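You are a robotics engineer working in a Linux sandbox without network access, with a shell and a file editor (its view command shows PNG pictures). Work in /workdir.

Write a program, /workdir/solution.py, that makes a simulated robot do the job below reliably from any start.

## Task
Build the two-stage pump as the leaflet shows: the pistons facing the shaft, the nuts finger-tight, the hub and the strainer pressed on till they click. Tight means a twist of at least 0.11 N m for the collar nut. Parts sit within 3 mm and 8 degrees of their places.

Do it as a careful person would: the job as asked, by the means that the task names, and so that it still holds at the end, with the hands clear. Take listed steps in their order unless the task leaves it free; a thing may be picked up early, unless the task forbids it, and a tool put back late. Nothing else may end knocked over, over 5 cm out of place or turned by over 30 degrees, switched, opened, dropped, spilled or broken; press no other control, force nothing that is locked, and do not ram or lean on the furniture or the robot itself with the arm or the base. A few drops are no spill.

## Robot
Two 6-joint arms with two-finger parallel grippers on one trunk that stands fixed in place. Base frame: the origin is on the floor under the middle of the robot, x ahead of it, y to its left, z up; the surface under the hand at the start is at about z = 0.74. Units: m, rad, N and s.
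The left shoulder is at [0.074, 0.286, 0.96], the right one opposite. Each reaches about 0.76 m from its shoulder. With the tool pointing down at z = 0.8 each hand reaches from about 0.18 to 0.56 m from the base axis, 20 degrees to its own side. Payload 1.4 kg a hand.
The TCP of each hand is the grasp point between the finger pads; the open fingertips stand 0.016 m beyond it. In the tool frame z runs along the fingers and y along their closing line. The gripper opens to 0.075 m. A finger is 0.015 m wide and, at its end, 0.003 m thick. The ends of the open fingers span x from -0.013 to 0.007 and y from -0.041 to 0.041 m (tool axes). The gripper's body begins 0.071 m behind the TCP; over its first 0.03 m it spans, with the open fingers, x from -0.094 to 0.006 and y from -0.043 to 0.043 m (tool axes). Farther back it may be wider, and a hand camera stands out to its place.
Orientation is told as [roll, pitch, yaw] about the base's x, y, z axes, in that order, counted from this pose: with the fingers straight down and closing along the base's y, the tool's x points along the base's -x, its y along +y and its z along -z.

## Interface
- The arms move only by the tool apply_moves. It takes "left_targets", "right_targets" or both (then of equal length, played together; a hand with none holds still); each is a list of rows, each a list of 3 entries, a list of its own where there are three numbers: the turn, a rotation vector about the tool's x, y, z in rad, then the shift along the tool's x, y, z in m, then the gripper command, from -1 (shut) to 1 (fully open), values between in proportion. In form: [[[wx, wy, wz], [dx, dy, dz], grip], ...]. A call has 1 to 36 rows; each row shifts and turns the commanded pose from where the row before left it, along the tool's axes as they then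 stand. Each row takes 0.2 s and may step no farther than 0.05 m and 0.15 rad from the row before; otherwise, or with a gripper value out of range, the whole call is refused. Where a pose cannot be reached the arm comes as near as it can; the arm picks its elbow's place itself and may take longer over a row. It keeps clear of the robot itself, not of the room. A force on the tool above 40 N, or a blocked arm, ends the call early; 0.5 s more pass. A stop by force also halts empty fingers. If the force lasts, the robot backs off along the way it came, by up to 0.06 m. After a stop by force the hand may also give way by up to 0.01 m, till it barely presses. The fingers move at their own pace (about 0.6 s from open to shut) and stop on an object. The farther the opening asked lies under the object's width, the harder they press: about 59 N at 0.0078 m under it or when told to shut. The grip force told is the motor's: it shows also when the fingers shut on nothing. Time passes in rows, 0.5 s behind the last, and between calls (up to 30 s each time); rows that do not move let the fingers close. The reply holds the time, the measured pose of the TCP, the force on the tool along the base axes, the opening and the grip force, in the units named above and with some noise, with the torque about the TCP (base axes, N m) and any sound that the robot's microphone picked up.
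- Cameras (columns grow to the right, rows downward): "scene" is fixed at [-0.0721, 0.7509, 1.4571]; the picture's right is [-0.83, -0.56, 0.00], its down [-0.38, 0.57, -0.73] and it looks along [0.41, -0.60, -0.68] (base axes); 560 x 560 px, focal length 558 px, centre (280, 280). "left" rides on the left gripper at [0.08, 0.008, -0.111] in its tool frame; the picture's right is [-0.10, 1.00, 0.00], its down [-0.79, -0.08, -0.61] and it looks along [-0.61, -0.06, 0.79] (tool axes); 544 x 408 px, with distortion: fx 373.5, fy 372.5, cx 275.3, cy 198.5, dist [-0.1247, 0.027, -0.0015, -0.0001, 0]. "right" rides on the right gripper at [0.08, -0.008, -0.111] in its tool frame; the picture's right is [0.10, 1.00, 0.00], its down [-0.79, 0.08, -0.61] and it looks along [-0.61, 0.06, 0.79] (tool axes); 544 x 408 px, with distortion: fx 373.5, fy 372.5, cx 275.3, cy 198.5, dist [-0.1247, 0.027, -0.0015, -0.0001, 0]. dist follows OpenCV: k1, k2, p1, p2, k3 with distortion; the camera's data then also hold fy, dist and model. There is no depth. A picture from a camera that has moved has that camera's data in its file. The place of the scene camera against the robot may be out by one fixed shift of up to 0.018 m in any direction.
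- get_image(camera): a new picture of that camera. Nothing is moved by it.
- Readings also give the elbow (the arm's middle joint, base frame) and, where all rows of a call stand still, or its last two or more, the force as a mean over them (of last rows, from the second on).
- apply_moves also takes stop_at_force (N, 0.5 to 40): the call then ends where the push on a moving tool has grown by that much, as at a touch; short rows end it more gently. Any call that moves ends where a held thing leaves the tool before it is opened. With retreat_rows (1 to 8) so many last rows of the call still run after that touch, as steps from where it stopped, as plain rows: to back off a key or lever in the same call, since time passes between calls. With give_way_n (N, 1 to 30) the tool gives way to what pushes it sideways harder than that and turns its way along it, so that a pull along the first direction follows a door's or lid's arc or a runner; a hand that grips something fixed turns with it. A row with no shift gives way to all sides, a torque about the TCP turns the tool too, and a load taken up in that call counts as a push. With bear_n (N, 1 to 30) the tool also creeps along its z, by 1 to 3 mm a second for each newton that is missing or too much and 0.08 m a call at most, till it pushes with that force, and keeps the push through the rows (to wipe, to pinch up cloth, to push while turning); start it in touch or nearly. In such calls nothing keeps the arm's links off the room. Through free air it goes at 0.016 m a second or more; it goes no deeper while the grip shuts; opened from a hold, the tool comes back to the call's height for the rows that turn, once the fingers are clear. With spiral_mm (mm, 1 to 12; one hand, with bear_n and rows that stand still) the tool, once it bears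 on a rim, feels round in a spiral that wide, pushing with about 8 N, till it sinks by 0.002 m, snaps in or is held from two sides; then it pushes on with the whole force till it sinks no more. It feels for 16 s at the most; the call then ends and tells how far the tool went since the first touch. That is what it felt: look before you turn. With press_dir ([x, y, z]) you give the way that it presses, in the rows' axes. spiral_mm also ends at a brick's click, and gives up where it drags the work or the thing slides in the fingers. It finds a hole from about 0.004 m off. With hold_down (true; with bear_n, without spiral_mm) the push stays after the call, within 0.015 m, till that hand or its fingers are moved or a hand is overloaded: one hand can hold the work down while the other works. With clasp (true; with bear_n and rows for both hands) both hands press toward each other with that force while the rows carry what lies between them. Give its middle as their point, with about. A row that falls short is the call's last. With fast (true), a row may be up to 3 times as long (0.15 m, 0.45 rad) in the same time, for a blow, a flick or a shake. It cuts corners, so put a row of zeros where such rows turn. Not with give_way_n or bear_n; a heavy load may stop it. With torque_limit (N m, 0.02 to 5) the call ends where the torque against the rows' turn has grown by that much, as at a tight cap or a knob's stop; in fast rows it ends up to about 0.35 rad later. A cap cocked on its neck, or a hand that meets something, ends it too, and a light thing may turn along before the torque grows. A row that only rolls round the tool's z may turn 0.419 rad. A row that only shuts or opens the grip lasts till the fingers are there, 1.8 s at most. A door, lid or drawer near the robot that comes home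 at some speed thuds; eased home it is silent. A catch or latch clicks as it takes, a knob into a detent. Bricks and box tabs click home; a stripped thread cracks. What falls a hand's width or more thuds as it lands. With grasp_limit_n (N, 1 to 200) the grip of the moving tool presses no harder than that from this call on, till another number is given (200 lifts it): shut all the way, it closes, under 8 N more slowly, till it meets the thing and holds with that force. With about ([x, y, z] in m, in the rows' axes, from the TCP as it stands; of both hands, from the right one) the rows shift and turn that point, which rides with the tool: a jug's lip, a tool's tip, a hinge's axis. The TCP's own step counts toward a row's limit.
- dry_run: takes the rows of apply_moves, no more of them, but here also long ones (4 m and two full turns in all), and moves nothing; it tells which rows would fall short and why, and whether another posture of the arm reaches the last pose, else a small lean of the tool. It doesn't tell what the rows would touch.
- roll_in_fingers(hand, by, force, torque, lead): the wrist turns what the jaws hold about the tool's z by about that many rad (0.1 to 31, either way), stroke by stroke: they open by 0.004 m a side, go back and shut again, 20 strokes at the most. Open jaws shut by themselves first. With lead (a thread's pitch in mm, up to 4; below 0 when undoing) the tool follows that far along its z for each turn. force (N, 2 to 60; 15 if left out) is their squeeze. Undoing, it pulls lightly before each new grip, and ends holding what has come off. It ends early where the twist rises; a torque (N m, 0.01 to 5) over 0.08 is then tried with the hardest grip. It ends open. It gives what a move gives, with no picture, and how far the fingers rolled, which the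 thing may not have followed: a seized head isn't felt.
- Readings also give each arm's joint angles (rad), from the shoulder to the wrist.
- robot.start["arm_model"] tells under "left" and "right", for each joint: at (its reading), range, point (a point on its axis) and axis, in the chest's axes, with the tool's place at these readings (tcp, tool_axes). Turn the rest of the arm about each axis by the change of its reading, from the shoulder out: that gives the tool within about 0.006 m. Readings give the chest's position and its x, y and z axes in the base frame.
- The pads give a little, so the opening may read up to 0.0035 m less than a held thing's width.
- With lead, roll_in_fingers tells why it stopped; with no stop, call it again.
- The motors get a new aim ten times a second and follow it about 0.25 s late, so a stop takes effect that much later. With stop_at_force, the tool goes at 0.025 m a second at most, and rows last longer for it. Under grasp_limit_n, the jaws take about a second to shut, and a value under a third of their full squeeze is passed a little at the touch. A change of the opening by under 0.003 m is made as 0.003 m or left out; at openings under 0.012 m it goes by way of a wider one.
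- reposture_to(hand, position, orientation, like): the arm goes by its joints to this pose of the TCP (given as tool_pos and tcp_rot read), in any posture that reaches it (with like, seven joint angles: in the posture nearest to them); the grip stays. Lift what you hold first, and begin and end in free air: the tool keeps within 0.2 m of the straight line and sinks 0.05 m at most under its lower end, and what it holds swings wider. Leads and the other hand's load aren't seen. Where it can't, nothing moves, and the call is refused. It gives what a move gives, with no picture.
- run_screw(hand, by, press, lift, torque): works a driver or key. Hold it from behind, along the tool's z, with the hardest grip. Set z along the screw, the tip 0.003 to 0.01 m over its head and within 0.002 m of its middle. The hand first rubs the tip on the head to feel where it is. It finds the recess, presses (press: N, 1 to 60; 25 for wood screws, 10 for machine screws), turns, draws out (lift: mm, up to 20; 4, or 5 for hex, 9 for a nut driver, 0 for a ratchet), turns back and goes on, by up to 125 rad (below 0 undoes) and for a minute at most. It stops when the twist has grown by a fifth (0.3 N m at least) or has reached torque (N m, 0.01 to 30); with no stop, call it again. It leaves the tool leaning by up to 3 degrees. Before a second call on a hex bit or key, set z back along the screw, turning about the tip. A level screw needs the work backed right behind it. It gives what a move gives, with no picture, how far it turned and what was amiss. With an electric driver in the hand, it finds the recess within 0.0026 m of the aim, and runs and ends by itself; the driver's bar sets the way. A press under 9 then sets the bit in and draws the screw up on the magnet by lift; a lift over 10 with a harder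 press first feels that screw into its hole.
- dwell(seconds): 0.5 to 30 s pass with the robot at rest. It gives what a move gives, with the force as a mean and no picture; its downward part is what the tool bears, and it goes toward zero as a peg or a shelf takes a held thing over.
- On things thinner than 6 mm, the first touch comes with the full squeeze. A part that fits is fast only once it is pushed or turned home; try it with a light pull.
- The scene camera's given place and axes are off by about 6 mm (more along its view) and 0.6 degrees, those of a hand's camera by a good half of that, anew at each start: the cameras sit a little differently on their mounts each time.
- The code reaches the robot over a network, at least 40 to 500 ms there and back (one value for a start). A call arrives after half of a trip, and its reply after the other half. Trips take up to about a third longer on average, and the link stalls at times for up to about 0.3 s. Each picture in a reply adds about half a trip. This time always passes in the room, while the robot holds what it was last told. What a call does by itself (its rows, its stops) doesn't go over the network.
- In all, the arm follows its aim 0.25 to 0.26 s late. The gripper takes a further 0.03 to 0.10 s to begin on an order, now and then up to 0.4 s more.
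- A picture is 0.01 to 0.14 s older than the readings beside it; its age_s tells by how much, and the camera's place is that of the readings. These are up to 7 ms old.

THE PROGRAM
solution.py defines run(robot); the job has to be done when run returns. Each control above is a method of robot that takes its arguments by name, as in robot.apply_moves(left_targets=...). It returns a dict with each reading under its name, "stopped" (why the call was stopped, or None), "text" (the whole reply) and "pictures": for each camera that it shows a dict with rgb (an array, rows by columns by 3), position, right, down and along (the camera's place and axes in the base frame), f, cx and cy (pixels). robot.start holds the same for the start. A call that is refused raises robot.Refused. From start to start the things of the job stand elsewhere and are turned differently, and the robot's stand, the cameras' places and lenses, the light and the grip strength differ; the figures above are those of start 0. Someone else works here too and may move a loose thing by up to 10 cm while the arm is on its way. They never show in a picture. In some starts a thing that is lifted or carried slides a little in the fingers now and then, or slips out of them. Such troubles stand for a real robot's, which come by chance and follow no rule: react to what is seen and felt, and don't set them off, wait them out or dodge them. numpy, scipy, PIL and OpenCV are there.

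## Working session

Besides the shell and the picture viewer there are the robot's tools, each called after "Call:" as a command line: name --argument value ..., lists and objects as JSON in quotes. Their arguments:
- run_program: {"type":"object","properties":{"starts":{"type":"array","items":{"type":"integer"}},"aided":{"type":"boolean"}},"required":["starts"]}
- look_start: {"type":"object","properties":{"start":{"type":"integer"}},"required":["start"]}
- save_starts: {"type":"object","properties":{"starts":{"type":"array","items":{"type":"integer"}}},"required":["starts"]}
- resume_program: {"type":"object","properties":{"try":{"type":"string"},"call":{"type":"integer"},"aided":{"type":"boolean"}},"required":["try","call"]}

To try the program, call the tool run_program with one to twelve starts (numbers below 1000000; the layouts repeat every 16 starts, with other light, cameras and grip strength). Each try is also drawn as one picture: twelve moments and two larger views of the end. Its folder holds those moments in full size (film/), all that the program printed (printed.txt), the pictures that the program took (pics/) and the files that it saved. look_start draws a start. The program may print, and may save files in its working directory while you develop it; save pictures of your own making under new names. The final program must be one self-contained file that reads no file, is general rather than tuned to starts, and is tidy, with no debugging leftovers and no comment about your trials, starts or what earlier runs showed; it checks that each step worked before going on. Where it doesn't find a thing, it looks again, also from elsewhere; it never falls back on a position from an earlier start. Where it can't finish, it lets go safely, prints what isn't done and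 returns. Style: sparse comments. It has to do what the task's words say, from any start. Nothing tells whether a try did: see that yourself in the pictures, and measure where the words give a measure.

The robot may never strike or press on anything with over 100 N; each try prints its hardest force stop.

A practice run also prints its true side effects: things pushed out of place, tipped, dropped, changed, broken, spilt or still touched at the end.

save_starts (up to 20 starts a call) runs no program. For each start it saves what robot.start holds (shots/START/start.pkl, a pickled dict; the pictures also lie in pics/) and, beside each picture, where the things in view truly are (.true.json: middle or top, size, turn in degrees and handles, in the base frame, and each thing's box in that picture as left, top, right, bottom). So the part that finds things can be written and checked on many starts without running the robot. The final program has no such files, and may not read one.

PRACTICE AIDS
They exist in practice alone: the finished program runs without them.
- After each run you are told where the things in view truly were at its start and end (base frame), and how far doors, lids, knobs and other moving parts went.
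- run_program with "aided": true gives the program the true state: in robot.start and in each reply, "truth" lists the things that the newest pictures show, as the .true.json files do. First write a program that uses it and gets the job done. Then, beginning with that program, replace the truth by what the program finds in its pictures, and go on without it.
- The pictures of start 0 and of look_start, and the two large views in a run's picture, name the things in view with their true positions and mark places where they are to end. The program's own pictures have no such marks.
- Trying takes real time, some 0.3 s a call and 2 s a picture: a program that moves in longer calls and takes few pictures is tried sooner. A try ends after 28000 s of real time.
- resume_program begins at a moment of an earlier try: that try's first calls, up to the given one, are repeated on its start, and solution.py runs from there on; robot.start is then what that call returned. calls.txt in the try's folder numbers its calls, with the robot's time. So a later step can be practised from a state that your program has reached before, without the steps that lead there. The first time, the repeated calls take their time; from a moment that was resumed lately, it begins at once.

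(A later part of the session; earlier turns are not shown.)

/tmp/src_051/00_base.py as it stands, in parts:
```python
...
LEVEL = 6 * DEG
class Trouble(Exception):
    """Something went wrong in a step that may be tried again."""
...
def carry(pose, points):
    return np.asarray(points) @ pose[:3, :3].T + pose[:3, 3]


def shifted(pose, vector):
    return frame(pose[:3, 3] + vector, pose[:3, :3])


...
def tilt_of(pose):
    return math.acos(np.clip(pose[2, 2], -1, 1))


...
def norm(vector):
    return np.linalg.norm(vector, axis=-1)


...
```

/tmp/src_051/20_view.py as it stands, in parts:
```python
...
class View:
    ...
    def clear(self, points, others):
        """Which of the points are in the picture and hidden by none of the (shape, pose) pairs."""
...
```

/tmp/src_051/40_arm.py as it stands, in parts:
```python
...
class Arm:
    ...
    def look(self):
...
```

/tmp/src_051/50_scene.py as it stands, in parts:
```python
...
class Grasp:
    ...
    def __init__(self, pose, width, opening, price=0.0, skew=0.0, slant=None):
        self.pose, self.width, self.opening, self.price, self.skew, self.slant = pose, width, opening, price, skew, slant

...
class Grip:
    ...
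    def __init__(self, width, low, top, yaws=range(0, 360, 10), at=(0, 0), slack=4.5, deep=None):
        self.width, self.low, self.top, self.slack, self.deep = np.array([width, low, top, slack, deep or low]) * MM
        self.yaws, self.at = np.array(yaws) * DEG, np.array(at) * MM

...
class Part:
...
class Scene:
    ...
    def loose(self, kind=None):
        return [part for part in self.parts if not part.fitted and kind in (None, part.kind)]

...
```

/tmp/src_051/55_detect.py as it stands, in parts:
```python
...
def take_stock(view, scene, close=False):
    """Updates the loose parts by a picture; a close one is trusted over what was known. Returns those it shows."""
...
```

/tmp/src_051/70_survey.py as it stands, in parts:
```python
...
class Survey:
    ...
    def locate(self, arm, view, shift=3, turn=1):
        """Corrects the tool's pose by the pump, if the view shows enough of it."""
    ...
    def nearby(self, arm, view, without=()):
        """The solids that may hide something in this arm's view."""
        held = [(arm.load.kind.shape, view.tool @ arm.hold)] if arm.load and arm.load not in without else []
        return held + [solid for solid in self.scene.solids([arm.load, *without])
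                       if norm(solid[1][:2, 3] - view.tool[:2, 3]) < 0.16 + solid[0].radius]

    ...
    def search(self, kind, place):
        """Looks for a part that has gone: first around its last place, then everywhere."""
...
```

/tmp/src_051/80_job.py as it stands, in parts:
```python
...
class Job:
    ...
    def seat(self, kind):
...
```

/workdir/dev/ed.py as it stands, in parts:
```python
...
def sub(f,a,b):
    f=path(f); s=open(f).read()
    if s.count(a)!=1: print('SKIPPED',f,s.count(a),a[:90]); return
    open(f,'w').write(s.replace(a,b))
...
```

```bash
cd /workdir; for d in runs/0{42,43,47,50,51}_*; do s=$(grep -h "SEARCH" $d/log.txt 2>/dev/null | awk '{printf "%s:%s_%s ", $1,$3,$4}'); [ -n "$s" ] && echo "$(basename $d) $s"; done | cut -c1-170; cat src/40_arm.py
```

```text
042_start49 203:eccentric_bearing 249:piston_element 
042_start50 253:piston_element 322:piston_element 
042_start52 271:piston_element 488:collar_nut 
042_start55 351:bearing_carrier 
042_start56 315:piston_element 377:bearing_carrier 
042_start59 520:collar_nut 
042_start60 500:collar_nut 
042_start61 117:drive_shaft 142:drive_shaft 204:port_plate 293:piston_element 567:collar_nut 
042_start62 148:port_plate 235:piston_element 
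043_start67 315:bearing_carrier 
043_start69 146:port_plate 
043_start70 763:suction_strainer 791:suction_strainer 
043_start72 485:collar_nut 
047_start76 315:piston_element 417:piston_element 421:piston_element 723:shaft_bearing 805:coupling_hub 
047_start79 280:piston_element 370:bearing_carrier 
047_start82 149:port_plate 227:piston_element 446:collar_nut 
047_start83 120:idler_gear 394:bearing_carrier 396:bearing_carrier 
047_start84 508:piston_element 621:bearing_carrier 
047_start86 678:coupling_hub 
047_start88 731:bronze_spacer 
047_start90 390:piston_element 
050_start100 309:piston_element 
050_start102 709:suction_strainer 762:drive_spider 
050_start91 188:drive_shaft 253:port_plate 566:collar_nut 627:collar_nut 
050_start95 96:idler_gear 
050_start97 167:drive_shaft 179:drive_shaft 188:drive_shaft 262:drive_shaft 293:drive_shaft 
050_start99 414:bearing_carrier 416:bearing_carrier 
051_start104 281:piston_element 
051_start105 265:piston_element 292:piston_element 344:piston_element 
051_start108 71:idler_gear 81:idler_gear 86:idler_gear 90:idler_gear 96:idler_gear 98:idler_gear 105:idler_gear 116:idler_gear 128:idler_gear 
051_start111 144:drive_shaft 
051_start112 324:bearing_carrier 
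051_start114 709:suction_strainer 
# ---------------------------------------------------------------- an arm with its gripper and camera

SPAN = 0.075
MARGIN, HEADROOM = 10, 8 * MM
TIP = 0.0155
STIFFNESS, RIGIDITY, LEVER = 2000.0, 10000.0, 0.24
FINGERS = {side: Shape(finger(side)) for side in (1, -1)}
FINGER_SKINS = {side: np.vstack([shape.skin(5), shape.points[shape.points[:, 2] > 0]]) + Z * MM
                for side, shape in FINGERS.items()}
BODY_SKIN = Shape([Prism(box(-94, 7, -46, 46), -101, -69), Prism(box(-78, 7, -30, 30), -70, -55),
                   Prism(circle(33, (-43, 0)), -220, -100), Prism(box(58, 104, -26, 26), -140, -95),
                   Prism(box(-20, 70, -20, 20), -150, -112)], step=8, cell=2).skin(8)
MOTOR_SKIN = carry(frame(rotation=rot(-Y * 90 * DEG)), Shape([Prism(circle(32), 36, 94)], step=8, cell=2).skin(8))


def hand_cloud(opening):
    return np.vstack([BODY_SKIN] + [skin + Y * side * opening / 2 for side, skin in FINGER_SKINS.items()])


def grip_for(width):
    return min(2 * width / SPAN - 1, 1)


def between(start, goal, step=0.03, angle=0.12):
    """Poses along the straight way to the goal."""
    gap = gaps(goal[None], start[None])[0]
    count = int(max(norm(gap[:3]) / step, norm(gap[3:]) / angle)) + 1
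    return [turned(shifted(start, gap[:3] * k / count), gap[3:] * k / count) for k in range(1, count + 1)]


class Arm:
    def __init__(self, robot, side, scene):
        self.robot, self.side, self.scene, self.chain = robot, side, scene, Chain(robot.start, side)
        self.failures = []
        self._take(robot.start)
        self.command, self.grip, self.offset = self.reading, 1.0, np.eye(4)
        self.mount, self.told_mounts = None, []
        self.load, self.hold, self.width, self.passing, self.squeeze = None, None, 0.0, 0.0, 200

    def _take(self, reply):
        side = self.side
        self.reply, self.reading = reply, read_pose(reply, side)
        self.joints = np.array(reply[side + "_joint angles"])[JOINTS]
        self.opening, self.force = reply[side + "_opening"], np.array(reply[side + "_wrist_force"])
        self._listen(reply)

    def _listen(self, reply):
        for sound in re.findall("snap|click|pop", str(reply.get("heard", ""))):
            self.scene.clicked = sound != "pop"

    @property
    def pose(self):
        return self.offset @ self.chain.true(self.reading, self.joints)

    @property
    def aim(self):
        return self.offset @ self.chain.true(self.command, self.joints)

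    def cloud(self):
        """Points on the hand and on what it holds, in the tool frame."""
        held = [carry(self.hold, self.load.kind.cloud)] if self.load else []
        return np.vstack([hand_cloud(self.opening)] + held)

    def move(self, aims, grips=None, joints=None, **options):
        """Plays a row for each aim (a true pose); tells whether all of them ran without a stop."""
        aims = inv(self.offset) @ np.array(aims)
        if joints is None:
            joints, room = self.chain.solve(aims, self.joints)
            if room.min() < -0.12:
                joints, room = self.chain.solve(aims)
            if room.min() < -0.12:
                self.fall_short(aims[-1])
        commands = np.linalg.inv(self.chain.warp(joints)) @ aims @ inv(self.chain.tool)
        rows, last, pace = [], self.command, 3 if options.get("fast") else 1
        for command, grip in zip(commands, grips or [self.grip] * len(commands)):
            for pose in between(last, command, 0.048 * pace, 0.145 * pace):
                step = untwist(inv(last) @ pose)
                rows.append((pose, [step[3:].round(6).tolist(), step[:3].round(6).tolist(), float(grip)]))
                last = pose
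        for first in range(0, len(rows), 36):
            poses, targets = zip(*rows[first:first + 36])
            self._take(self.robot.apply_moves(**{self.side + "_targets": list(targets)}, **options))
            self._follow([self.command, *poses], options)
            self.grip = targets[-1][2]
            dbg_lead(self)  #dbg
            if "out of reach" in self.reply["text"]:
                self.command = self.reading
                self.fall_short(aims[-1])
            if self.reply["stopped"]:
                return False
        return True

    def fall_short(self, goal):
        self.failures.append(goal)
        raise Trouble(f"the {self.side} arm can't reach there")

    def _follow(self, path, options):
        """Reckons where a call has left the commanded pose."""
        self.command, stopped = path[-1], self.reply["stopped"] or ""
        if "measured one" in stopped:
            self.command = self.reading
            return
        if stopped:
            path = np.array([pose for start, end in zip(path, path[1:]) for pose in [start, *between(start, end, MM, 0.01)]])
            self.command = path[norm(gaps(path, self.reading[None]) * [1, 1, 1, 0.1, 0.1, 0.1]).argmin()]
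        gap = self.reading[:3, 3] - self.command[:3, 3]
        if "press_dir" in options:
            way = self.command[:3, :3] @ options["press_dir"]
            bent = gap + LEVER * (self.command[:3, 2] - self.reading[:3, 2])
            lead = way * max(self.force[2] - 2, 0) / STIFFNESS
            self.command = shifted(self.command, lead + (bent if "spiral_mm" in options else way * (gap @ way)))
        elif stopped and norm(gap) > 5 * MM:
            self.command = self.reading

    def shift(self, vector, step=0.02, **options):
        return self.move(between(self.aim, shifted(self.aim, vector), step), **options)

    def rise(self, height):
        """Goes straight up, as far as the arm reaches."""
        aims = np.array(between(self.aim, shifted(self.aim, Z * height), 0.01))
        able = np.cumprod(self.chain.solve(inv(self.offset) @ aims, self.joints)[1] > -0.09).astype(bool)
        if able.any():
            self.move(aims[able][::-2][::-1])

    def gap(self, goal):
        return gaps(goal[None], self.pose[None])[0]

    def nudge(self, goal, gain=1.0, **options):
        """Moves the command by what the readings say is still missing to the goal."""
        gap = self.gap(goal) * gain
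        if self.force[2] > 7 and "stop_at_force" not in options:
            gap[2] = max(gap[2], 0)
        return self.move(between(self.aim, turned(shifted(self.aim, gap[:3]), gap[3:]), 0.008, 0.08), **options)

    def settle(self, goal, within=0.6 * MM, tries=5):
        """Works against the joints' friction till the readings put the tool at the goal."""
        for attempt in range(tries):
            gap = self.gap(goal)
            if norm(gap[:3] * [1, 1, 0.4]) < within and norm(gap[3:]) < 15 * within:
                break
            self.nudge(goal, 0.9 if attempt < 2 else 0.6)

    def sink(self, goal, within=0.7 * MM):
        """Goes down to the goal, ready to stop at a touch; tells how far above it the tool has stayed."""
        stops = 0
        for attempt, gain in enumerate((1, 1, 0.7, 0.7, 0.5, 0.5, 0.5)):
            if stops > 1 or norm(self.gap(goal)[:3] * [1, 1, 0.7]) < within * (1 + 0.6 * max(attempt - 2, 0)):
                break
            stops += not self.nudge(goal, gain, stop_at_force=7)
        return -self.gap(goal)[2]

    def press(self, force, depth=0.0, aims=None, **options):
        """Lets the tool creep straight down, for about that depth or through those aims, to bear with that force."""
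        aims = aims or [self.aim] * min(int(max(depth, 0) / 0.003) + 4, 36)
        return self.move(aims, bear_n=force, press_dir=(self.aim[:3, :3].T @ -Z).round(5).tolist(), **options)

    def relax(self):
        self.move([shifted(self.pose, Z * max(self.force[2], 0) / RIGIDITY)])

    def tug(self):
        """Pulls lightly upward and gives in again; tells whether what the hand holds is fast."""
        self.relax()
        low = self.pose[2, 3]
        for step in (5.5, 3, 3, 3, 3):
            self.shift(Z * step * MM)
            note("  tug", (self.pose[2, 3] - low) * 1e3, self.force, self.opening * 1e3)  #dbg
            if self.pose[2, 3] - low > 3.5 * MM:
                return False
            if self.force[2] < -6.5:
                break
        self.shift(Z * self.force[2] / STIFFNESS)
        return True

    def open(self, width, **options):
        self.move([self.aim], [grip_for(width)], **options)

    def shut(self, force=200):
        self.open(0, **({} if force == self.squeeze else {"grasp_limit_n": force}))
        self.squeeze = force

    def take(self, part, hold, grasp):
        self.load, self.hold = part, hold
        self.width, self.passing = min(self.opening, grasp.width), min(grasp.opening, self.opening + 8 * MM)

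    @property
    def holding(self):
        return self.opening > max(self.width - 6 * MM, self.width / 2)

    def check_load(self):
        if self.load and not self.holding:
            raise Trouble(f"the {self.load.kind.name} has slipped out")

    def adjust(self, view, fit, keep=True):
        """Takes a fit of fixed things, made about the tool, as a correction of where the tool is."""
        seen = inv(fit.move) @ view.tool
        if keep:
            self.chain.learn(view.joints, view.reading, seen, fit.info)
        modelled = self.chain.true(view.reading, view.joints)
        gap = np.linalg.solve(fit.info + np.diag(sizes(1.2, 0.2) ** -2), fit.info @ gaps(seen[None], modelled[None])[0])
        self.offset = turned(shifted(modelled, gap[:3]), gap[3:]) @ inv(modelled)
        self.place(view)

    def look(self):
        reply = self.robot.get_image(camera=self.side)
        self._listen(reply)
        view = View(reply["pictures"][self.side])
        view.arm, view.joints, view.opening = self, self.joints, self.opening
        self.told_mounts = self.told_mounts[-4:] + [untwist(inv(self.reading) @ view.told)]
        told_mount = twist(np.median(self.told_mounts, 0))
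        view.reading = view.told @ inv(told_mount)
        self.mount = told_mount if self.mount is None else self.mount
        self.place(view)
        return view

    def place(self, view):
        """Gives a view the camera pose that the present calibration implies, and masks the fingers in it."""
        view.pose = self.mount
        mask = np.zeros(view.rgb.shape[:2], np.uint8)
        for side, shape in FINGERS.items():
            for wedge in shape.pieces:
                pixels = view.pixels(wedge.corners() * MM + Y * side * view.opening / 2)
                cv2.fillConvexPoly(mask, cv2.convexHull(np.round(pixels).astype(np.int32)), 1)
        view.blocked = cv2.dilate(mask, np.ones((5, 5), np.uint8)) > 0
        view.tool = self.offset @ self.chain.true(view.reading, view.joints)
        view.pose = view.tool @ self.mount

    def find_mount(self, views):
        """Finds how the camera really sits from the edges of the fingers."""
        sights = []
        for view in views:
            view.pose = self.mount
            view.blocked = np.zeros_like(view.blocked)
            sights += [(view, shape, frame(Y * side * view.opening / 2), ()) for side, shape in FINGERS.items()]
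        starts = [np.r_[0, 0, depth, 0, 0, 0] for depth in (0, 0.006, -0.006, 0.012, -0.012)]
        fit = best_fit(sights, self.mount, sizes((2, 2, 6), 0.2), (22, 12, 8, 5, 3, 2), starts)
        self.mount = inv(fit.move) @ self.mount
        for view in views:
            self.place(view)
        return fit.quality

    def route(self, goal, relief, cloud):
        """Poses and joint angles of a way to the goal: straight up, over everything, straight down.
        Also tells how many of them lead up. None if there is no such way."""
        chain, start = self.chain, self.chain.true(self.command, self.joints)
        (last,), (room,) = chain.solve(goal)
        (first,), (cramped,) = chain.solve(start, self.joints)
        ways = [(tuck, *berth) for berth in ((16, 0.022), (13, 0.015), (MARGIN, HEADROOM)) for tuck in (0, 0.3, 0.6, 1)]
        for tuck, margin, headroom in ways if room > -0.05 else ():
            shares = np.linspace(0, 1, int(np.abs(last - first).max() / 0.09 + 14 * tuck) + 3)[:, None]
            joints = first + (last - first) * shares
            joints[:, 1:5] += tuck * np.sin(math.pi * shares) * ([0.25, 1.45, 1.2, 1.57] - joints[:, 1:5])
            readings = chain.nominal(joints)[0]
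            poses = chain.warp(joints) @ readings @ chain.tool
            poses[0], poses[-1] = start, goal
            beside, above, _ = trunk_gaps(readings)
            rise = np.max([relief.rise(poses, cloud, margin), relief.rise(chain.wrists(poses, joints), MOTOR_SKIN, margin),
                           np.where(beside < 0.012, -above, -1).max(1)], 0)
            heights = poses[:, 2, 3].copy()
            lowest = np.r_[heights[0], np.full(len(heights) - 2, heights[[0, -1]].min()), heights[-1]]
            heights = np.maximum(maximum_filter1d(heights + rise + headroom, 3), lowest if self.load else heights)
            for k in range(len(heights)):
                heights = np.maximum(heights, heights[k] - 0.025 * np.abs(np.arange(len(heights)) - k))
            poses[:, 2, 3] = heights
            up, down = between(start, poses[0], 0.02), between(poses[-1], goal, 0.02)
            poses = np.array(up + list(poses) + [poses[-1]] + down)
            joints = np.vstack([[first] * len(up), joints, [last] * (len(down) + 1)])
            joints, room = chain.solve(poses, joints)
            if room.min() > max(min(cramped - 0.01, -0.07), -0.3):
                return poses, joints, len(up) + 1
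        return None

    def draw_in(self):
        """Gives an arm near its limits more room, by a small move that meets nothing; tells whether it did."""
        start, inward = self.aim, unit((self.chain.shoulder - self.aim[:3, 3]) * [1, 1, 0])
        ends = [turned(shifted(start, inward * back + Z * up), np.cross(Z, inward) * lean)
                for back in (0, 0.02, 0.045, -0.03) for up in (0, 0.02, 0.045) for lean in (0, 0.2, 0.4, -0.25)]
        ways = [np.array([start, *between(start, end, 0.006, 0.05), shifted(end, Z * 0.06)]) for end in ends]
        joints, rooms = zip(*(self.chain.solve(inv(self.offset) @ way, self.joints) for way in ways))
        if not self.scene.parts or rooms[0].min() > 0.05:
            return False
        worth = np.array([np.minimum(room[-2:], 0.3).sum() - 0.01 * len(room) for room in rooms])
        relief, cloud = self.scene.relief([self.load]), self.cloud()
        for k in np.argsort(-worth)[:(worth > worth[0]).sum()]:
            rises = np.array([relief.rise(ways[k], cloud, margin) for margin in (1.5, 6)])
            if rooms[k][:-1].min() > min(rooms[k][0], 0) - 0.03 and (rises < np.maximum(rises[:, :1], -7 * MM) + MM).all():
                note("  draw in", gaps(ends[k][None], start[None])[0] * 1e3, rooms[0], rooms[k][-2:])  #dbg
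                return self.move(ways[k][1:-1], joints=joints[k][1:-1])
        return False

    def travel(self, goal, relief, opening=None):
        """Goes to the goal; the fingers take a new opening once they are clear of everything."""
        self.offset, cloud, grip = np.eye(4), self.cloud(), self.grip
        if opening is not None:
            cloud, grip = np.vstack([cloud, hand_cloud(min(opening, SPAN))]), grip_for(opening)
        for attempt in range(4):
            if (way := self.route(goal, relief, cloud)) or attempt > 2 or not self.draw_in():
                break
        poses, joints, rising = way or self.fall_short(goal)
        grips = [self.grip] * rising + [grip] * (len(poses) - rising)
        if self.move(poses, grips, joints) and norm(self.gap(goal)[:3]) > 0.012:
            self.move([self.aim] * 3)
        if self.reply["stopped"] or norm(self.gap(goal)[:3]) > 0.025:
            self.command = self.reading
            self.check_load()
            raise Trouble(f"the {self.side} arm didn't arrive")
        self.command = self.command @ twist(untwist(inv(self.command) @ self.reading) * 0.3)
```

```bash
cd /workdir; sed -n 150,314p src/50_scene.py; cat src/55_detect.py | sed -n 150,261p
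```

```text
        self.kind, self.pose, self.fitted = kind, pose, False
        self.belief, self.range, self.lift, self.spins = 5.0, 0.0, 0.0, 0.0

    @property
    def solid(self):
        return self.kind.shape, self.pose

    @property
    def middle(self):
        return carry(self.pose, self.kind.shape.middle)

    @property
    def upright(self):
        return tilt_of(self.pose) < LEVEL


class Relief:
    """The height of everything over the table. Where the hand is above it, it can also come and go straight up."""
    CELL, CORNER, SIZE = 1.5 * MM, np.array([-0.1, -0.8]), (740, 1070)

    def __init__(self, clouds=(), base=None):
        self.heights = np.full(self.SIZE, TABLE, np.float32) if base is None else base.heights.copy()
        for cloud in clouds:
            np.maximum.at(self.heights, self.cells(cloud), cloud[:, 2].astype(np.float32))
        self._grown = {}

    def cells(self, points):
        cell = np.clip((points[..., :2] - self.CORNER) / self.CELL, 0, np.array(self.SIZE) - 1).astype(np.int32)
        return cell[..., 0], cell[..., 1]

    def grown(self, margin):
        if margin not in self._grown:
            size = 2 * round(abs(margin) * MM / self.CELL) + 1
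            disc = cv2.getStructuringElement(cv2.MORPH_ELLIPSE, (size, size))
            self._grown[margin] = (cv2.dilate if margin > 0 else cv2.erode)(self.heights, disc)
        return self._grown[margin]

    def hides(self, eyes, point):
        """Whether something stands between each eye and the point."""
        lines = point + (eyes - point)[:, None] * np.linspace(0, 0.9, 50)[:, None]
        return (self.grown(1.5)[self.cells(lines)] > lines[..., 2]).any(1) | behind_trunk(eyes, point)

    def bed(self, pose, cloud, ray):
        """The pose, slid a little along the ray till the cloud just touches; unchanged if there is no such place."""
        poses = np.array([shifted(pose, ray / ray[2] * height) for height in np.arange(-10, 11) * MM])
        gap = np.abs(self.rise(poses, cloud, -3))
        return poses[gap.argmin()] if gap.min() < MM else pose

    def rise(self, poses, cloud, margin):
        """How far each pose would have to rise for the cloud to clear all that is within `margin` mm sideways."""
        heights, result = self.grown(margin), [np.zeros(0)]
        for some in (np.asarray(poses[rows], np.float32) for rows in batches(len(poses))):
            points = cloud.astype(np.float32) @ some[:, :3, :3].transpose(0, 2, 1) + some[:, None, :3, 3]
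            result.append((heights[self.cells(points)] - points[..., 2]).max(1))
        return np.concatenate(result)


def slab(x0, x1, y0, y1, height):
    grid = np.mgrid[x0:x1:MM, y0:y1:MM].reshape(2, -1).T
    return np.c_[grid, np.full(len(grid), height)]


class Scene:
    """The pump and the parts. `guesses` holds all that was ever sighted, `parts` the likeliest set of them.
    Parts of the `astray` kinds may lie on anything and in any way. `clicked` tells that a snap fit was heard to take."""

    def __init__(self):
        self.pump, self.guesses, self.parts, self.astray, self.clicked = None, [], [], set(), False
        self.ground = Relief([slab(-0.1, 0.155, -0.435, 0.435, 0.845)])
        self.floor, self.misses = self.ground, []

    def on_pump(self, x=0.0, y=0.0, z=0.0, yaw=0.0):
        return self.pump @ flat(x * MM, y * MM, z * MM, yaw)

    def by_pump(self, part, within=0.14):
        return norm(carry(inv(self.pump), part.middle)[:2]) < within

    @staticmethod
    def in_reach(spot):
        return 0.16 < spot[0] < 0.73 and abs(spot[1]) < 0.62

    def loose(self, kind=None):
        return [part for part in self.parts if not part.fitted and kind in (None, part.kind)]

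    def fitted(self, kind=None):
        return [part for part in self.parts if part.fitted and kind in (None, part.kind)]

    def missing(self):
        return [kind for kind in KINDS if sum(part.kind is kind and part.belief > 0.8 for part in self.parts) < kind.count]

    def trust(self, part):
        """The greatest belief in a part: low where the fingers have twice closed on nothing."""
        return 5 if sum(kind is part.kind and norm(place - part.middle) < 0.035 for kind, place in self.misses) < 2 else 0.7

    def fixed(self):
        return [(HOUSING, self.pump)] + [part.solid for part in self.fitted()]

    def solids(self, without=()):
        return [(HOUSING, self.pump)] + [part.solid for part in self.parts if part not in without]

    def sort_out(self):
        self.guesses, self.parts = [part for part in self.guesses if part.belief > 0], []
        for part in sorted(self.guesses, key=lambda part: -part.belief - 10 * part.fitted):
            inside = any(other.kind.shape.envelops(carry(inv(other.pose) @ part.pose, part.kind.cloud)).mean() > 0.25
                         for other in self.loose() if norm(other.middle - part.middle) < 0.12)
            if part.fitted or not inside and sum(other.kind is part.kind for other in self.parts) < part.kind.count:
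                self.parts.append(part)
        self.floor = Relief(self.skins([part for part in self.loose() if part.kind is not BOARD]), self.ground)

    def lose(self, part):
        self.guesses = [other for other in self.guesses if other.kind is not part.kind or other in self.parts]
        part.belief, part.fitted = 0, False
        self.sort_out()

    def floor_for(self, kind):
        if kind in self.astray and kind is not BOARD:
            return Relief(self.skins(self.loose(kind)), self.ground)
        return self.ground if kind is BOARD else self.floor

    def footings(self, kind, pose, eye, floor):
        """The poses along the line of sight at which the part would rest on the floor."""
        middle, level = carry(pose, kind.shape.middle), tilt_of(pose) < LEVEL
        foot = carry(pose, kind.shape.hull)[:, 2].min()
        slide = (eye - middle) / (eye - middle)[2]
        track = middle + slide * (TABLE - foot + np.arange(0, 0.1, 0.002))[:, None]
        reach = np.vstack([np.zeros(2), polar(kind.radius * 0.8, turns(90))])[:5 if kind in self.astray else 1]
        heights = np.unique(floor.heights[floor.cells(track[:, None, :2] + reach)].round(3))
        last = 0.0
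        for height in heights if level else np.r_[TABLE, heights]:
            placed = shifted(pose, slide * (height - foot))
            cloud = carry(placed, kind.cloud)
            gap = cloud[:, 2] - floor.heights[floor.cells(cloud)]
            borne = abs(floor.heights[floor.cells(carry(placed, kind.shape.middle))] - height) < MM
            if not level:
                borne = gap.min() < 6 * MM
            elif kind in self.astray:
                borne = (np.abs(gap[cloud[:, 2] < height + 2 * MM]) < 2.5 * MM).mean() > 0.4
            if borne and (gap < -4 * MM).mean() < 0.1 and height > last + (2 if level else 7) * MM:
                last = height
                yield placed

    def skins(self, without):
        return [carry(self.pump, HOUSING_SKIN)] + [carry(part.pose, part.kind.skin) for part in self.parts
                                                   if part not in without]

    def relief(self, without=()):
        """All that is known, with a ramp behind it where the leaflet may lean."""
        relief = Relief(self.skins(without), self.ground)
        xs, ys = (Relief.CORNER[k] + Relief.CELL * np.arange(Relief.SIZE[k]) for k in (0, 1))
        foot = np.where(np.abs(ys - self.pump[1, 3]) < 0.4, max(0.6, self.pump[0, 3] + 0.16), 0.8)
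        for part in self.loose():
            beside = np.abs(ys - part.middle[1]) < 0.12
            foot[beside] = np.maximum(foot[beside], part.middle[0] + part.kind.radius + 0.025)
        relief.heights = np.maximum(relief.heights, np.clip(TABLE + 1.7 * (xs[:, None] - foot), 0, 1.03), dtype=np.float32)
        return relief

    def free_spots(self, part):
        """Places well clear of everything else, within the patch of table on which things were found."""
        grid = np.mgrid[0.2:0.6:0.02, -0.5:0.5:0.02].reshape(2, -1).T
        grid = grid[(grid @ self.patch[:, :2].T + self.patch[:, 2] < -0.012 - part.kind.radius / 2).all(1)]
        relief = self.relief([part])
        room = cv2.distanceTransform((relief.heights < TABLE + MM).astype(np.uint8), cv2.DIST_L2, 5) * Relief.CELL
        room = room[relief.cells(grid)] - part.kind.radius
        roomy = room > np.clip(room.max(initial=0) - 0.005, 0.008, 0.022)
        return grid[roomy], room[roomy]
    """How much of the marks is seen in the picture, for each of their poses."""
    scores = []
    for pose in poses:
        _, _, pixels, normals, weight = view.edges(marks, pose, others)
        offsets, strength = view.crossings(pixels, normals, 2) if len(weight) else (np.zeros((0, 1)), 0)
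        scores.append(weight @ ((strength * np.exp(-0.5 * offsets ** 2)).max(1) - 0.15))
    return np.array(scores)


def spin_shaft(view, part, others):
    """Turns the shaft's model, tooth by tooth, till its eccentric lies on that in the pictures."""
    poses = [part.pose @ flat(yaw=k * SHAFT.period) for k in range(10)]
    scores = 0.6 * part.spins + spin_scores(view, SHAFT.shape, poses, others)
    note("  throw", scores - scores.max())  #dbg
    part.pose, part.spins = poses[scores.argmax()], np.roll(scores, -scores.argmax())


def spin_plate(view, part, others):
    """Turns the port plate's model till its holes lie on those in the pictures."""
    yaws, level = np.arange(120) * 3 * DEG, part.pose @ flat(yaw=-yaw_of(part.pose))
    boss = [(PLATE_BOSS, part.pose)]
    part.spins = 0.7 * part.spins + spin_scores(view, PLATE_HOLES, [level @ flat(yaw=yaw) for yaw in yaws], others + boss)
    part.pose = level @ flat(yaw=yaws[part.spins.argmax()])
    part.pose = Fit([(view, PLATE_HOLES, part.pose, others + boss)], part.pose, sizes(0, (0, 0, 2)), (3, 2)).move @ part.pose


def candidates(view, scene, floor_for):
    """Kinds and rough poses for the loose parts in a picture."""
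    eye, kinds = view.pose[:3, 3], [kind for kind in KINDS if len(scene.fitted(kind)) < kind.count]
    astray = [(kind, rest) for kind in kinds if kind in scene.astray for rest in range(len(kind.rests))]
    found = suspects(view, [(kind, rest) for kind in kinds for rest in range(kind.usual)], scene.fixed(), scene.in_reach)
    if astray:
        known = scene.solids([part for part in scene.loose() if part.kind in scene.astray and not (part.upright and part.belief > 3)])
        found += suspects(view, astray, known, scene.in_reach)
        for level in TABLE + np.array([0.045, 0.08]):
            found += suspects(view, astray, known, lambda spot: scene.floor.grown(15)[scene.floor.cells(spot)] > level - 0.02, level)
    for _, kind, _, rough in found:
        roughs = [rough] + [rough @ flat(-3 * MM, yaw=math.pi)] * bool(kind is PISTON and tilt_of(rough) < LEVEL)
        yield from ((kind, pose) for rough in roughs for pose in scene.footings(kind, rough, eye, floor_for(kind)))
    for part in scene.loose():
        if not part.upright and norm(part.middle - eye) < 0.36 and view.shows(view.pixels(part.middle[None])).all():
            yield part.kind, part.pose


def sightings(view, scene):
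    """The loose parts that a picture shows, the surest first."""
    known, found, eye, floor_for = scene.fixed(), [], view.pose[:3, 3], functools.cache(scene.floor_for)
    for kind, placed in candidates(view, scene, floor_for):
        fit = refit(view, kind, placed, known, 2)
        if tilt_of(placed) > LEVEL and fit.quality > 0.25:
            pose = fit.move @ placed
            bedded = floor_for(kind).bed(pose, kind.cloud, eye - carry(pose, kind.shape.middle))
            if norm(bedded[:3, 3] - pose[:3, 3]) > 3 * MM:
                fit, placed = refit(view, kind, bedded, known, 2), bedded
        part = Part(kind, fit.move @ placed)
        part.lift, part.range = fit.state[2], norm(part.middle - eye)
        match = min(fit.quality, fit.weakest + 0.12) + glare(kind)
        part.belief = (match - 0.25) * math.sqrt(min(fit.count, 500)) / 5
        if tilt_of(placed) > LEVEL:
            afloat = -floor_for(kind).rise(part.pose[None], kind.cloud, 1.5)[0]
            part.belief *= 0.9 * (not part.upright) * np.clip(1.6 - afloat / (8 * MM), 0.3, 1)
            shown = view.shows(view.pixels(carry(part.pose, kind.cloud))).mean()
            part.belief *= min(0.2 + 3 * mat_around(view, scene, part), 1) * min(shown / 0.8, 1) ** 2
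        if part.belief > 0.25:
            part.belief *= min(1, 1.4 * tint_match(view, kind, part.pose, known)) ** 2
            found += [part] * bool(part.belief > 0.25)
    kept = []
    for part in sorted(found, key=lambda part: -part.belief):
        cloud = carry(part.pose, part.kind.cloud)
        outlines = [cv2.convexHull(view.pixels(carry(other.pose, other.kind.shape.hull)).astype(np.float32))
                    for other in kept if other.kind is not BOARD or part.kind is BOARD or part.middle[2] < TABLE + 0.02]
        samples = view.pixels(cloud[::max(1, len(cloud) // 40)]).tolist()
        if np.mean([any(cv2.pointPolygonTest(outline, sample, False) > 0 for outline in outlines) for sample in samples]) < 0.45:
            kept.append(part)
    return kept


def take_stock(view, scene, close=False):
    """Updates the loose parts by a picture; a close one is trusted over what was known. Returns those it shows."""
    seen, shifts = [], []
    for new in sightings(view, scene):
        new.pose = shifted(new.pose, -Z * new.lift * new.upright)
        twins = [part for part in scene.guesses if part.kind is new.kind and part not in seen and not part.fitted
                 and norm(part.middle - new.middle) < 0.018 and abs(part.pose[:3, 2] @ new.pose[:3, 2]) > 0.9
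                 and part.upright == new.upright]
        part = twins[0] if twins else new
        if twins:
            shifts += [new.middle - part.middle] * bool(new.upright and new.range < 0.3)
            if new.range < part.range or close and new.range < 0.3:
                spin = yaw_of(inv(new.pose) @ part.pose) * new.upright
                rest = wrap(spin, part.kind.period) if part.kind.period and part.kind is not PLATE else 0
                part.pose = new.pose @ flat(yaw=spin - rest)
                part.range = new.range
            part.belief, part.lift = part.belief + new.belief, new.lift
        else:
            scene.guesses.append(new)
        part.belief = min(part.belief, scene.trust(part))
        if part.kind is PLATE:
            new.spins = part.spins
            spin_plate(view, new, scene.fixed())
            part.spins, part.pose = new.spins, part.pose @ flat(yaw=yaw_of(inv(part.pose) @ new.pose))
        seen.append(part)
    for part in [part for part in scene.guesses if not part.fitted and part not in seen]:
        if close and shifts and norm(part.middle - view.tool[:3, 3]) < 0.16 and not scene.by_pump(part):
            part.pose = shifted(part.pose, np.median(shifts, 0) * [1, 1, 0])
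        others = scene.solids([part] + [other for other in scene.parts if other not in seen and not other.fitted
                                        and norm(other.middle - part.middle) < 0.02])
        if norm(part.middle - view.pose[:3, 3]) < 0.36 and view.clear(carry(part.pose, part.kind.crown), others).mean() > 0.85:
            if refit(view, part.kind, part.pose, others, 3).quality < 0.35 - glare(part.kind):
                part.belief = part.belief * 0.4 - 0.3
    scene.sort_out()
    return seen
```

```bash
cd /workdir; cat src/80_job.py; grep -n "time" src/*.py | head; cat mk; cat dev/drv_lost.py
```

```text
# ---------------------------------------------------------------- the leaflet's steps

STEPS = [IDLER, SHAFT, PLATE, ECCENTRIC, PISTON, PISTON, PISTON, CARRIER, NUT, NUT, NUT,
         BEARING, SPACER, HUB, STRAINER, SPIDER]
SNAPPING = (HUB, STRAINER)
PUSHES = {BEARING: (22, 12), SPIDER: (8, 14), HUB: (22, 30), STRAINER: (12, 30)}  # fingertips' span (mm), force (N)


class Job:
    def __init__(self, robot):
        self.scene = Scene()
        self.arms = [Arm(robot, side, self.scene) for side in ("left", "right")]
        self.survey = Survey(self.arms, self.scene)
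        self.planner = Planner(self.arms, self.scene)
        self.handler = Handler(self.survey, self.planner)
        self.done, self.placed, self.spanner, self.considered = 0, None, None, []
        self.mishaps = (Trouble, robot.Refused, ValueError, IndexError, cv2.error)

    def persist(self, action, *arguments):
        """Runs an action, and again after each mishap."""
        for _ in range(10):
            try:
                self.handler.recover()
                return action(*arguments)
            except self.mishaps as trouble:
                print(f"Trying again: {trouble}.")
                note("TROUBLE", trouble, "" if isinstance(trouble, Trouble) else __import__("traceback").format_exc())  #dbg
                reason = trouble
        raise Failure(reason)

    def seat(self, kind):
        on, fitted = self.scene.on_pump, self.scene.fitted
        if kind is IDLER:
            return Seat(kind, [on(0, -30, 21, yaw) for yaw in turns(30)], 15)
        if kind is SHAFT:
            mesh = 18 * DEG - yaw_of(inv(self.scene.pump) @ fitted(IDLER)[0].pose)
            return Seat(kind, [on(0, 0, 21, mesh + yaw) for yaw in turns(36)], 15, anchor=fitted(IDLER)[0])
        if kind is PLATE:
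            return Seat(kind, [on(0, 0, 45.8)], 49.4)
        shaft = (fitted(SHAFT) + [Part(SHAFT, on(z=21))])[0]
        if kind is ECCENTRIC:
            return Seat(kind, [shaft.pose @ flat(1.5 * MM, 0, 42.6 * MM, yaw) for yaw in turns(36)], 13, anchor=shaft)
        if kind is PISTON:
            angle = STUDS[::-1][len(fitted(kind))]
            return Seat(kind, [on(*polar(STUD_RING, angle), 52.8, angle)], 42.4, 0.3)
        if kind is CARRIER:
            return Seat(kind, [on(0, 0, 78.7, yaw) for yaw in turns(120)], 17)
        if kind is NUT:
            angle = STUDS[::-1][len(fitted(kind))]
            return Seat(kind, [on(*polar(STUD_RING, angle), 86, yaw) for yaw in turns(15)], 9, 5)
        if kind is STRAINER:
            return Seat(kind, [on(-88, 0, 32.6, yaw) for yaw in turns(15)], 13, 4)
        if kind is SPIDER:
            hub = (fitted(HUB) + [Part(HUB, on(z=107))])[0]
            return Seat(kind, [hub.pose @ flat(0, 0, 13 * MM, yaw) for yaw in turns(60)], 12, 5, 5, hub)
        level, *travel = {BEARING: (65.3, 22.6, 10, 9), SPACER: (76.2, 11.5), HUB: (86, 14, 6)}[kind]
        return Seat(kind, [shaft.pose @ flat(0, 0, level * MM, yaw) for yaw in turns(15)], *travel, anchor=shaft)

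    def gather(self):
        """Fetches the parts that the growing pump would shut in; each is considered once."""
        while parts := [part for part in self.scene.loose() if part not in self.considered]:
            self.considered.append(parts[0])
            with contextlib.suppress(Failure):
                self.persist(self.bring_near, parts[0])

    def bring_near(self, part):
        if part in self.scene.loose() and self.planner.shut_in(part):
            note("GATHER", part.kind.name)  #dbg
            self.handler.fetch(self.seat(part.kind), [part])

    def notches(self, arm, poses):
        """By how many notches the hand can turn the held nut clockwise from each of the poses."""
        places = np.array([pose @ flat(yaw=-k * NOTCH) for pose in poses for k in range(1, 9)])
        cost = pose_costs(arm, NUT, places, [Grasp(inv(arm.hold), 0.013, 0.021)], self.scene.relief([arm.load]))
        return np.cumprod(cost.reshape(-1, 8) < 6, 1).sum(1)

    def start_thread(self, arm, seat, start):
        """Sets the nut on its stud and turns it as far as the hand easily goes; gives its pose once it holds."""
        handler = self.handler
        for _ in range(3):
            if plan := self.planner.place(arm, seat.goals, -0.4 * np.minimum(self.notches(arm, seat.goals), 6)):
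                start = plan.goal
            goal = handler.insert(arm, seat, start)
            slide = gaps(goal[None], (arm.pose @ arm.hold)[None])[0, :3] * [1, 1, 0]
            if norm(slide) > 2.5 * MM:
                arm.shift(slide)
                arm.press(6, 0.003)
                note("  slid", handler.height(arm, goal) * 1e3, gaps(goal[None], (arm.pose @ arm.hold)[None])[0] * 1e3, arm.force)  #dbg
            if count := self.notches(arm, [arm.pose @ arm.hold])[0]:
                arm.move([turned(arm.aim, -Z * (k + 1) * NOTCH, goal[:3, 3]) for k in range(count)], torque_limit=TIGHT)
            pose = flat(*goal[:2, 3], goal[2, 3] + handler.height(arm, goal), yaw_of(arm.pose @ arm.hold))
            if arm.tug():
                return pose
            arm.rise(0.012)
            arm.check_load()
            handler.see_held(arm, arm.look(), loose=True)
        raise Trouble("the nut doesn't take the thread")

    def install(self, kind):
        """Puts a part in its place; gives it and the arm that did."""
        handler, seat = self.handler, self.seat(kind)
        plan = handler.fetch(seat)
        arm, part = plan.arm, plan.part
        self.scene.clicked = False
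        goal = (self.start_thread if kind is NUT else handler.insert)(arm, seat, plan.goal)
        for force in (28, 30, 30) if kind in SNAPPING else () if kind is NUT else (10,):
            arm.press(force, 0.01 * (kind in SNAPPING))
            note("  home", handler.height(arm, goal) * 1e3, arm.force, sounds(arm))  #dbg
            if self.scene.clicked:
                break
        if kind in SNAPPING and not self.scene.clicked:
            arm.relax()
            handler.see_held(arm, arm.look(), loose=True)
            if handler.height(arm, goal) > 7 * MM:
                raise Trouble(f"the {kind.name} stands on the rim of its place")
        handler.release(arm, kind in SNAPPING and self.scene.clicked)
        part.pose, part.fitted = goal, True
        self.scene.astray.clear()
        self.scene.sort_out()
        return part, arm

    def step(self, kind):
        """Fits one part; after a mishap it goes on from where things stand."""
        handler = self.handler
        if not (self.placed and self.placed[0].fitted and handler.inspect(*self.placed)):
            self.placed = self.install(kind)
            self.spanner = Spanner(handler, self.placed[0], self.scene.on_pump(z=86)[2, 3]) if kind is NUT else None
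        part, arm = self.placed
        if kind is NUT:
            self.spanner.tighten()
        else:
            if kind in PUSHES and not (kind in SNAPPING and self.scene.clicked):
                arm = handler.push(part, *PUSHES[kind])
            if not handler.inspect(part, arm):
                raise Trouble(f"the {kind.name} isn't in its place")
            if kind in SNAPPING and not self.scene.clicked:
                raise Trouble(f"the {kind.name} hasn't clicked")
        self.done, self.placed = self.done + 1, None

    def build(self):
        self.survey.calibrate()
        self.survey.find_parts()
        for kind in STEPS:
            self.gather()
            self.persist(self.step, kind)

    def clear_off(self):
        """Lets go of everything and takes both hands away from the work."""
        for arm in self.arms:
            for way in (self.handler.put_aside, self.handler.let_go):
                if arm.load and arm.holding:
                    with contextlib.suppress(*self.mishaps):
                        way(arm)
            arm.load = None
        for arm in self.arms:
            for relief in [self.survey.cover()] + ([self.scene.relief()] if self.scene.parts else []):
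                with contextlib.suppress(*self.mishaps):
                    self.survey.park(arm, relief)


def run(robot):
    job = Job(robot)
    job = dbg_start(job)  #dbg
    try:
        job.build()
        print("The pump is built.")
    except (Failure, *job.mishaps) as reason:
        print(f"Stopped: {reason}. Not done: {', '.join(kind.name for kind in STEPS[job.done:])}.")
    finally:
        job.clear_off()
src/77_nuts.py:115:            note("  spun", self.height * 1e3, self.bias * 1e3, self.arm.reply["time_s"])  #dbg
#!/bin/bash
# ./mk [dbg DRIVER] [-r RUN:TAG]   or   ./mk final
cd /workdir; python - "$@" <<'P'
import glob,sys,re,symtable,builtins,pickle
a=sys.argv[1:]; res=None
if '-r' in a:
    i=a.index('-r'); run,tag=a[i+1].split(':'); del a[i:i+2]
    d=glob.glob('/workdir/runs/%s*'%(run if '_' in run else '%03d_'%int(run)))[0]; res=f'{d}/state_{tag}.pkl'
    print(d.split('/')[-1],[l for l in open(d+'/log.txt') if 'STATE %s '%tag in l])
stop=99
if '-s' in a:
    i=a.index('-s'); stop=int(a[i+1]); del a[i:i+2]
final=a==['final']
parts=[open(f).read().strip('\n') for f in sorted(glob.glob('src/*.py'))+([] if final else ['dev/%s.py'%x for x in a])]
s='\n\n\n'.join(parts)+'\n'
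s=''.join(l for l in s.splitlines(True) if not l.rstrip().endswith('#dbg')) if final else s+'RESUME=%r\nSTOP=%r\n'%(res,stop)
t=symtable.symtable(s,'s','exec'); g={x.get_name() for x in t.get_symbols() if x.is_assigned() or x.is_imported()}|set(dir(builtins))|({'CALLS'} if not final else set())
def walk(t):
    for x in t.get_symbols():
        if x.is_global() and x.get_name() not in g and not x.is_declared_global() and x.get_name()!='JOB': print('UNDEFINED',t.get_name(),x.get_name())
    for c in t.get_children(): walk(c)
walk(t); open('solution.py','w').write(s); print(s.count('\n'),'lines')
P
def dbg_build(self):
    REC.n=389
    for arm in self.arms:
        arm._take(REC.start); arm.command=arm.reading; arm.grip=grip_for(arm.opening) if arm.opening>0.01 else -1.0
    part=self.scene.loose(PISTON)[0]
    arm=self.arms[0]
    part.pose=flat(0.449,0.025,0.88)
    self.scene.lose(part); arm.rise(0.05); self.survey.search(part.kind,part.middle)
    for kind in STEPS[self.done:STOP]:
        self.gather()
        self.persist(self.step,kind); save_state(self,str(self.done))
Job.build=dbg_build
```

```bash
cd /workdir; sed -n 140,152p src/50_scene.py; cat > /tmp/e.py <<'E'
from ed import sub
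sub('50_scene','''    def __init__(self, kind, pose):
        self.kind, self.pose, self.fitted = kind, pose, False
        self.belief, self.range, self.lift, self.spins = 5.0, 0.0, 0.0, 0.0
''','''    def __init__(self, kind, pose, time=0.0):
        self.kind, self.pose, self.fitted = kind, pose, False
        self.belief, self.range, self.lift, self.spins = 5.0, 0.0, 0.0, 0.0
        self.time, self.trail = time, [np.r_[time, self.middle]]
''')
sub('50_scene','''        return tilt_of(self.pose) < LEVEL


class Relief''','''        return tilt_of(self.pose) < LEVEL

    def advance(self, time):
        """Puts a part that has been found farther along a line at each search where it will be at that time."""
        if len(self.trail) > 2:
            steps = np.diff(self.trail[-3:], axis=0)
            old, new = steps[:, 1:3] / np.maximum(steps[:, :1], 1)
            if norm(new - old) < 0.35 * norm(new):
                self.pose = shifted(self.pose, np.r_[new, 0] * (time - self.time))
        self.time = time


class Relief''')
sub('50_scene','self.floor, self.misses = self.ground, []','self.floor, self.misses, self.time = self.ground, [], 0.0')
sub('40_arm','''        self._listen(reply)

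    def _listen''','''        self.scene.time = reply["time_s"]
        self._listen(reply)

    def _listen''')
sub('40_arm','view.arm, view.joints, view.opening = self, self.joints, self.opening','view.arm, view.joints, view.opening, view.time = self, self.joints, self.opening, self.scene.time')
sub('40_arm','self.load, self.hold = part, hold\n','self.load, self.hold, part.trail = part, hold, []\n')
sub('55_detect','part = Part(kind, fit.move @ placed)','part = Part(kind, fit.move @ placed, view.time)')
sub('55_detect','''    seen, shifts = [], []
''','''    seen, shifts = [], []
    for part in scene.guesses:
        part.advance(view.time)
''')
sub('75_handle','''        others = self.survey.nearby(arm, view, [part])
        if view.clear(carry(part.pose, part.kind.crown)''','''        part.advance(view.time)
        others = self.survey.nearby(arm, view, [part])
        if view.clear(carry(part.pose, part.kind.crown)''')
sub('75_handle','''        view = arm.look()
        self.survey.locate(arm, view)
        seen = take_stock(view, scene, close=True)''','''        view, known = arm.look(), list(scene.guesses)
        self.survey.locate(arm, view)
        seen = take_stock(view, scene, close=True)''')
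sub('75_handle','''            self.survey.search(part.kind, part.middle)
            return False
        cost =''','''            self.survey.search(part.kind, part.middle)
            for found in (found for found in scene.loose(part.kind) if found not in known):
                found.trail = part.trail + found.trail
            return False
        part.advance(view.time + 6)
        cost =''')
sub('75_handle','''                raise Trouble(f"the {part.kind.name} isn't where it was")
            pose = part.pose @ grasp.pose
''','''                raise Trouble(f"the {part.kind.name} isn't where it was")
            part.advance(self.scene.time + 4)
            pose = part.pose @ grasp.pose
''')
sub('75_handle','''            if not far:
                break
        return pose
''','''            if not far:
                break
        part.advance(self.scene.time + 3)
        return part.pose @ grasp.pose
''')
sub('75_handle','''            loose = self.scene.loose(seat.kind)
            in_the_way''','''            loose = self.scene.loose(seat.kind)
            for part in loose:
                part.advance(self.scene.time + (6 if watched and watched[1] is part else 16))
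            in_the_way''')
E
cd dev; PYTHONPATH=. python /tmp/e.py; cd ..; cat dev/dbg.py | head -120
```

```text
              tumble=90, spins=(0, 30))
BOARD = Kind("gear board", gear_board(), 1, 180, [], tumble=0, step=2.5)
KINDS = [BOARD, PLATE, CARRIER, SHAFT, STRAINER, IDLER, ECCENTRIC, HUB, SPIDER, BEARING, PISTON, SPACER, NUT]
HOUSING = Shape(housing(), 2.5, 1.0)
HOUSING_SKIN = HOUSING.skin(1.0)
PLATE_HOLES, PLATE_BOSS = Shape(plate_holes()), Shape([Prism(circle(18.4), 7, 17.6)])


class Part:
    def __init__(self, kind, pose):
        self.kind, self.pose, self.fitted = kind, pose, False
        self.belief, self.range, self.lift, self.spins = 5.0, 0.0, 0.0, 0.0

import os, pickle, time, io, sys
np.set_printoptions(precision=2,suppress=True,linewidth=220)
class Rec:
    def __init__(s,robot,n=0): s.robot=robot; s.start=robot.start; s.n=n; s.Refused=robot.Refused; s.last=robot.start; s.seen=None; s.cpu=time.process_time(); globals().update(CALLS=open('mycalls.txt','w'),LOG=open('log.txt','w'))
    def __getattr__(s,name):
        f=getattr(s.robot,name)
        def call(**kw):
            t0=time.time(); c0=time.process_time(); r=f(**kw); s.n+=1
            rows=kw.get('left_targets') or kw.get('right_targets') or []; side='left' if 'left_targets' in kw else 'right'
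            extra=[l[:200] for l in r.get('text','').split('\n') if not l.startswith(('time','left_','right_','chest','left joints','right joints','stops so far'))] if name!='get_image' else ''
            CALLS.write(f"{s.n} {name} {side if rows else ''} rows {len(rows)} {({k:v for k,v in kw.items() if 'targets' not in k})} cpu {c0-s.cpu:.2f} wall {time.time()-t0:.2f} sim {r.get('time_s',0)-s.last['time_s'] if 'time_s' in r else 0:.1f} | {r.get(side+'_tool_pos')} {r.get(side+'_wrist_force')} {r.get(side+'_wrist_torque')} op {r.get(side+'_opening')} | {r.get('stopped') or ''} {extra or ''}\n"); CALLS.flush(); s.cpu=time.process_time()
            if 'time_s' in r: s.last=r
            if 'truth' in r and r['truth']: s.seen=r['truth']
            return r
        return call
REC=LOG=None; T0=time.time(); SHOWN=[0]
def fmt(a):
    if isinstance(a,(float,np.floating)): return '%.3g'%a
    if isinstance(a,np.ndarray): return '['+' '.join(('%.1f' if np.abs(a).max()>1.5 else '%.3f')%v for v in a.ravel())+']'
    if isinstance(a,list): return ' '.join(fmt(v) for v in a)
    return str(a)
def note(*a): print(f'{REC.n if REC else 0:4d}',*[fmt(v) for v in a],flush=True,file=LOG)
def sounds(arm):
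    return [l[:160] for l in arm.reply['text'].split('\n') if not l.startswith(('time','left_','right_','chest','left joints','right joints','stopped in','stops so'))]
def show(view,tag,sights):
    if REC is None: return
    os.makedirs('v',exist_ok=True); SHOWN[0]+=1
    px=[view.edges(*s[1:])[2] for s in sights]
    pickle.dump(dict(rgb=view.rgb,px=px,tag=tag,n=REC.n,pose=view.pose,tool=view.tool,side=view.arm.side,opening=view.opening,mount=view.arm.mount,
       truth=getattr(REC,'seen',None),solids=[(name_of(s[1]),s[2]) for s in sights],others=[(name_of(o[0]),o[1]) for o in sights[0][3]],
       cam=dict(focal=view.focal,centre=view.centre,dist=view.dist),pump=JOB.scene.pump),open(f'v/{REC.n:04d}_{SHOWN[0]:04d}_{tag}.pkl','wb'))
def named():
    d={'HOUSING':HOUSING}
    for k in KINDS: d['K:'+k.name]=k; d['S:'+k.name]=k.shape
    for n,v in globals().items():
        if isinstance(v,Shape): d[n]=v
    return d
def name_of(o): return next((n for n,v in named().items() if v is o),'?')
def save_state(job,tag):
    keep=job.mishaps; job.mishaps=None
    try: save_state_(job,tag)
    finally: job.mishaps=keep
def save_state_(job,tag):
    ids={id(v):n for n,v in named().items()}; ids[id(REC)]='REC'
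    for n,v in globals().items():
        if isinstance(v,type) and v.__module__==Job.__module__: ids[id(v)]='C:'+n
    class P(pickle.Pickler):
        def persistent_id(s,o): return ids.get(id(o))
        def reducer_override(s,o):
            if id(type(o)) in ids: return (object.__new__,(type(o),),{k:({} if k=='_grown' else None if k in('_slopes','_tints') else v) for k,v in o.__dict__.items()})
            return NotImplemented
def load_state(path):
    d=named(); d['REC']=REC
    class U(pickle.Unpickler):
        def persistent_load(s,n): return globals()[n[2:]] if n.startswith('C:') else d[n]
    REC.n,job=U(open(path,'rb')).load(); return job
def truth_parts(T):
    out=[]
    for t in T:
        k=[k for k in KINDS if k.name==t['name']][0]; yaw=(t['yaw']+(90 if k in(PLATE,CARRIER) else 0))*DEG
        R=rot(Z*yaw) if t['tilt']<45 else rot(Z*(yaw+math.pi/2))@rot(Y*t['tilt']*DEG)
        out.append(Part(k,frame(np.array(t['centre'])-R@((k.shape.low+k.shape.high)/2),R)))
        if t['tilt']<45: out[-1].pose[2,3]=t['foot_top_z'][0]
    return out

def dbg_lead(arm):
    if REC: CALLS.write('      lead %s\n'%fmt(gaps(arm.command[None],arm.reading[None])[0]*1e3))

def dbg_start(job):
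    global REC,JOB
    REC=Rec(job.arms[0].robot)
    if RESUME:
        job=load_state(RESUME); job.done=getattr(job,'done',len(job.scene.fitted()))
        for a in job.arms: a.scene=job.scene; a.__dict__.setdefault('failures',[]); a.__dict__.setdefault('told_mounts',[])
        job.scene.ground=Scene().ground; job.scene.__dict__.setdefault('astray',set()); job.scene.__dict__.setdefault('misses',[]); job.scene.__dict__.setdefault('clicked',False); job.placed=None; job.__dict__.setdefault('considered',[]); job.mishaps=(Trouble,REC.Refused,ValueError,IndexError,cv2.error)
    for a in job.arms: a.robot=REC
    JOB=job; return job

def dbg_build(self):
    if self.scene.pump is None:
        self.survey.calibrate(); save_state(self,"cal")
    if self.survey.views:
        self.survey.find_parts()
        note([(p.kind.name, round(float(p.belief), 1)) for p in self.scene.parts]); save_state(self,"survey")
    for kind in STEPS[self.done:STOP]:
        self.gather()
        self.persist(self.step,kind); save_state(self,str(self.done))
Job.build=dbg_build
```

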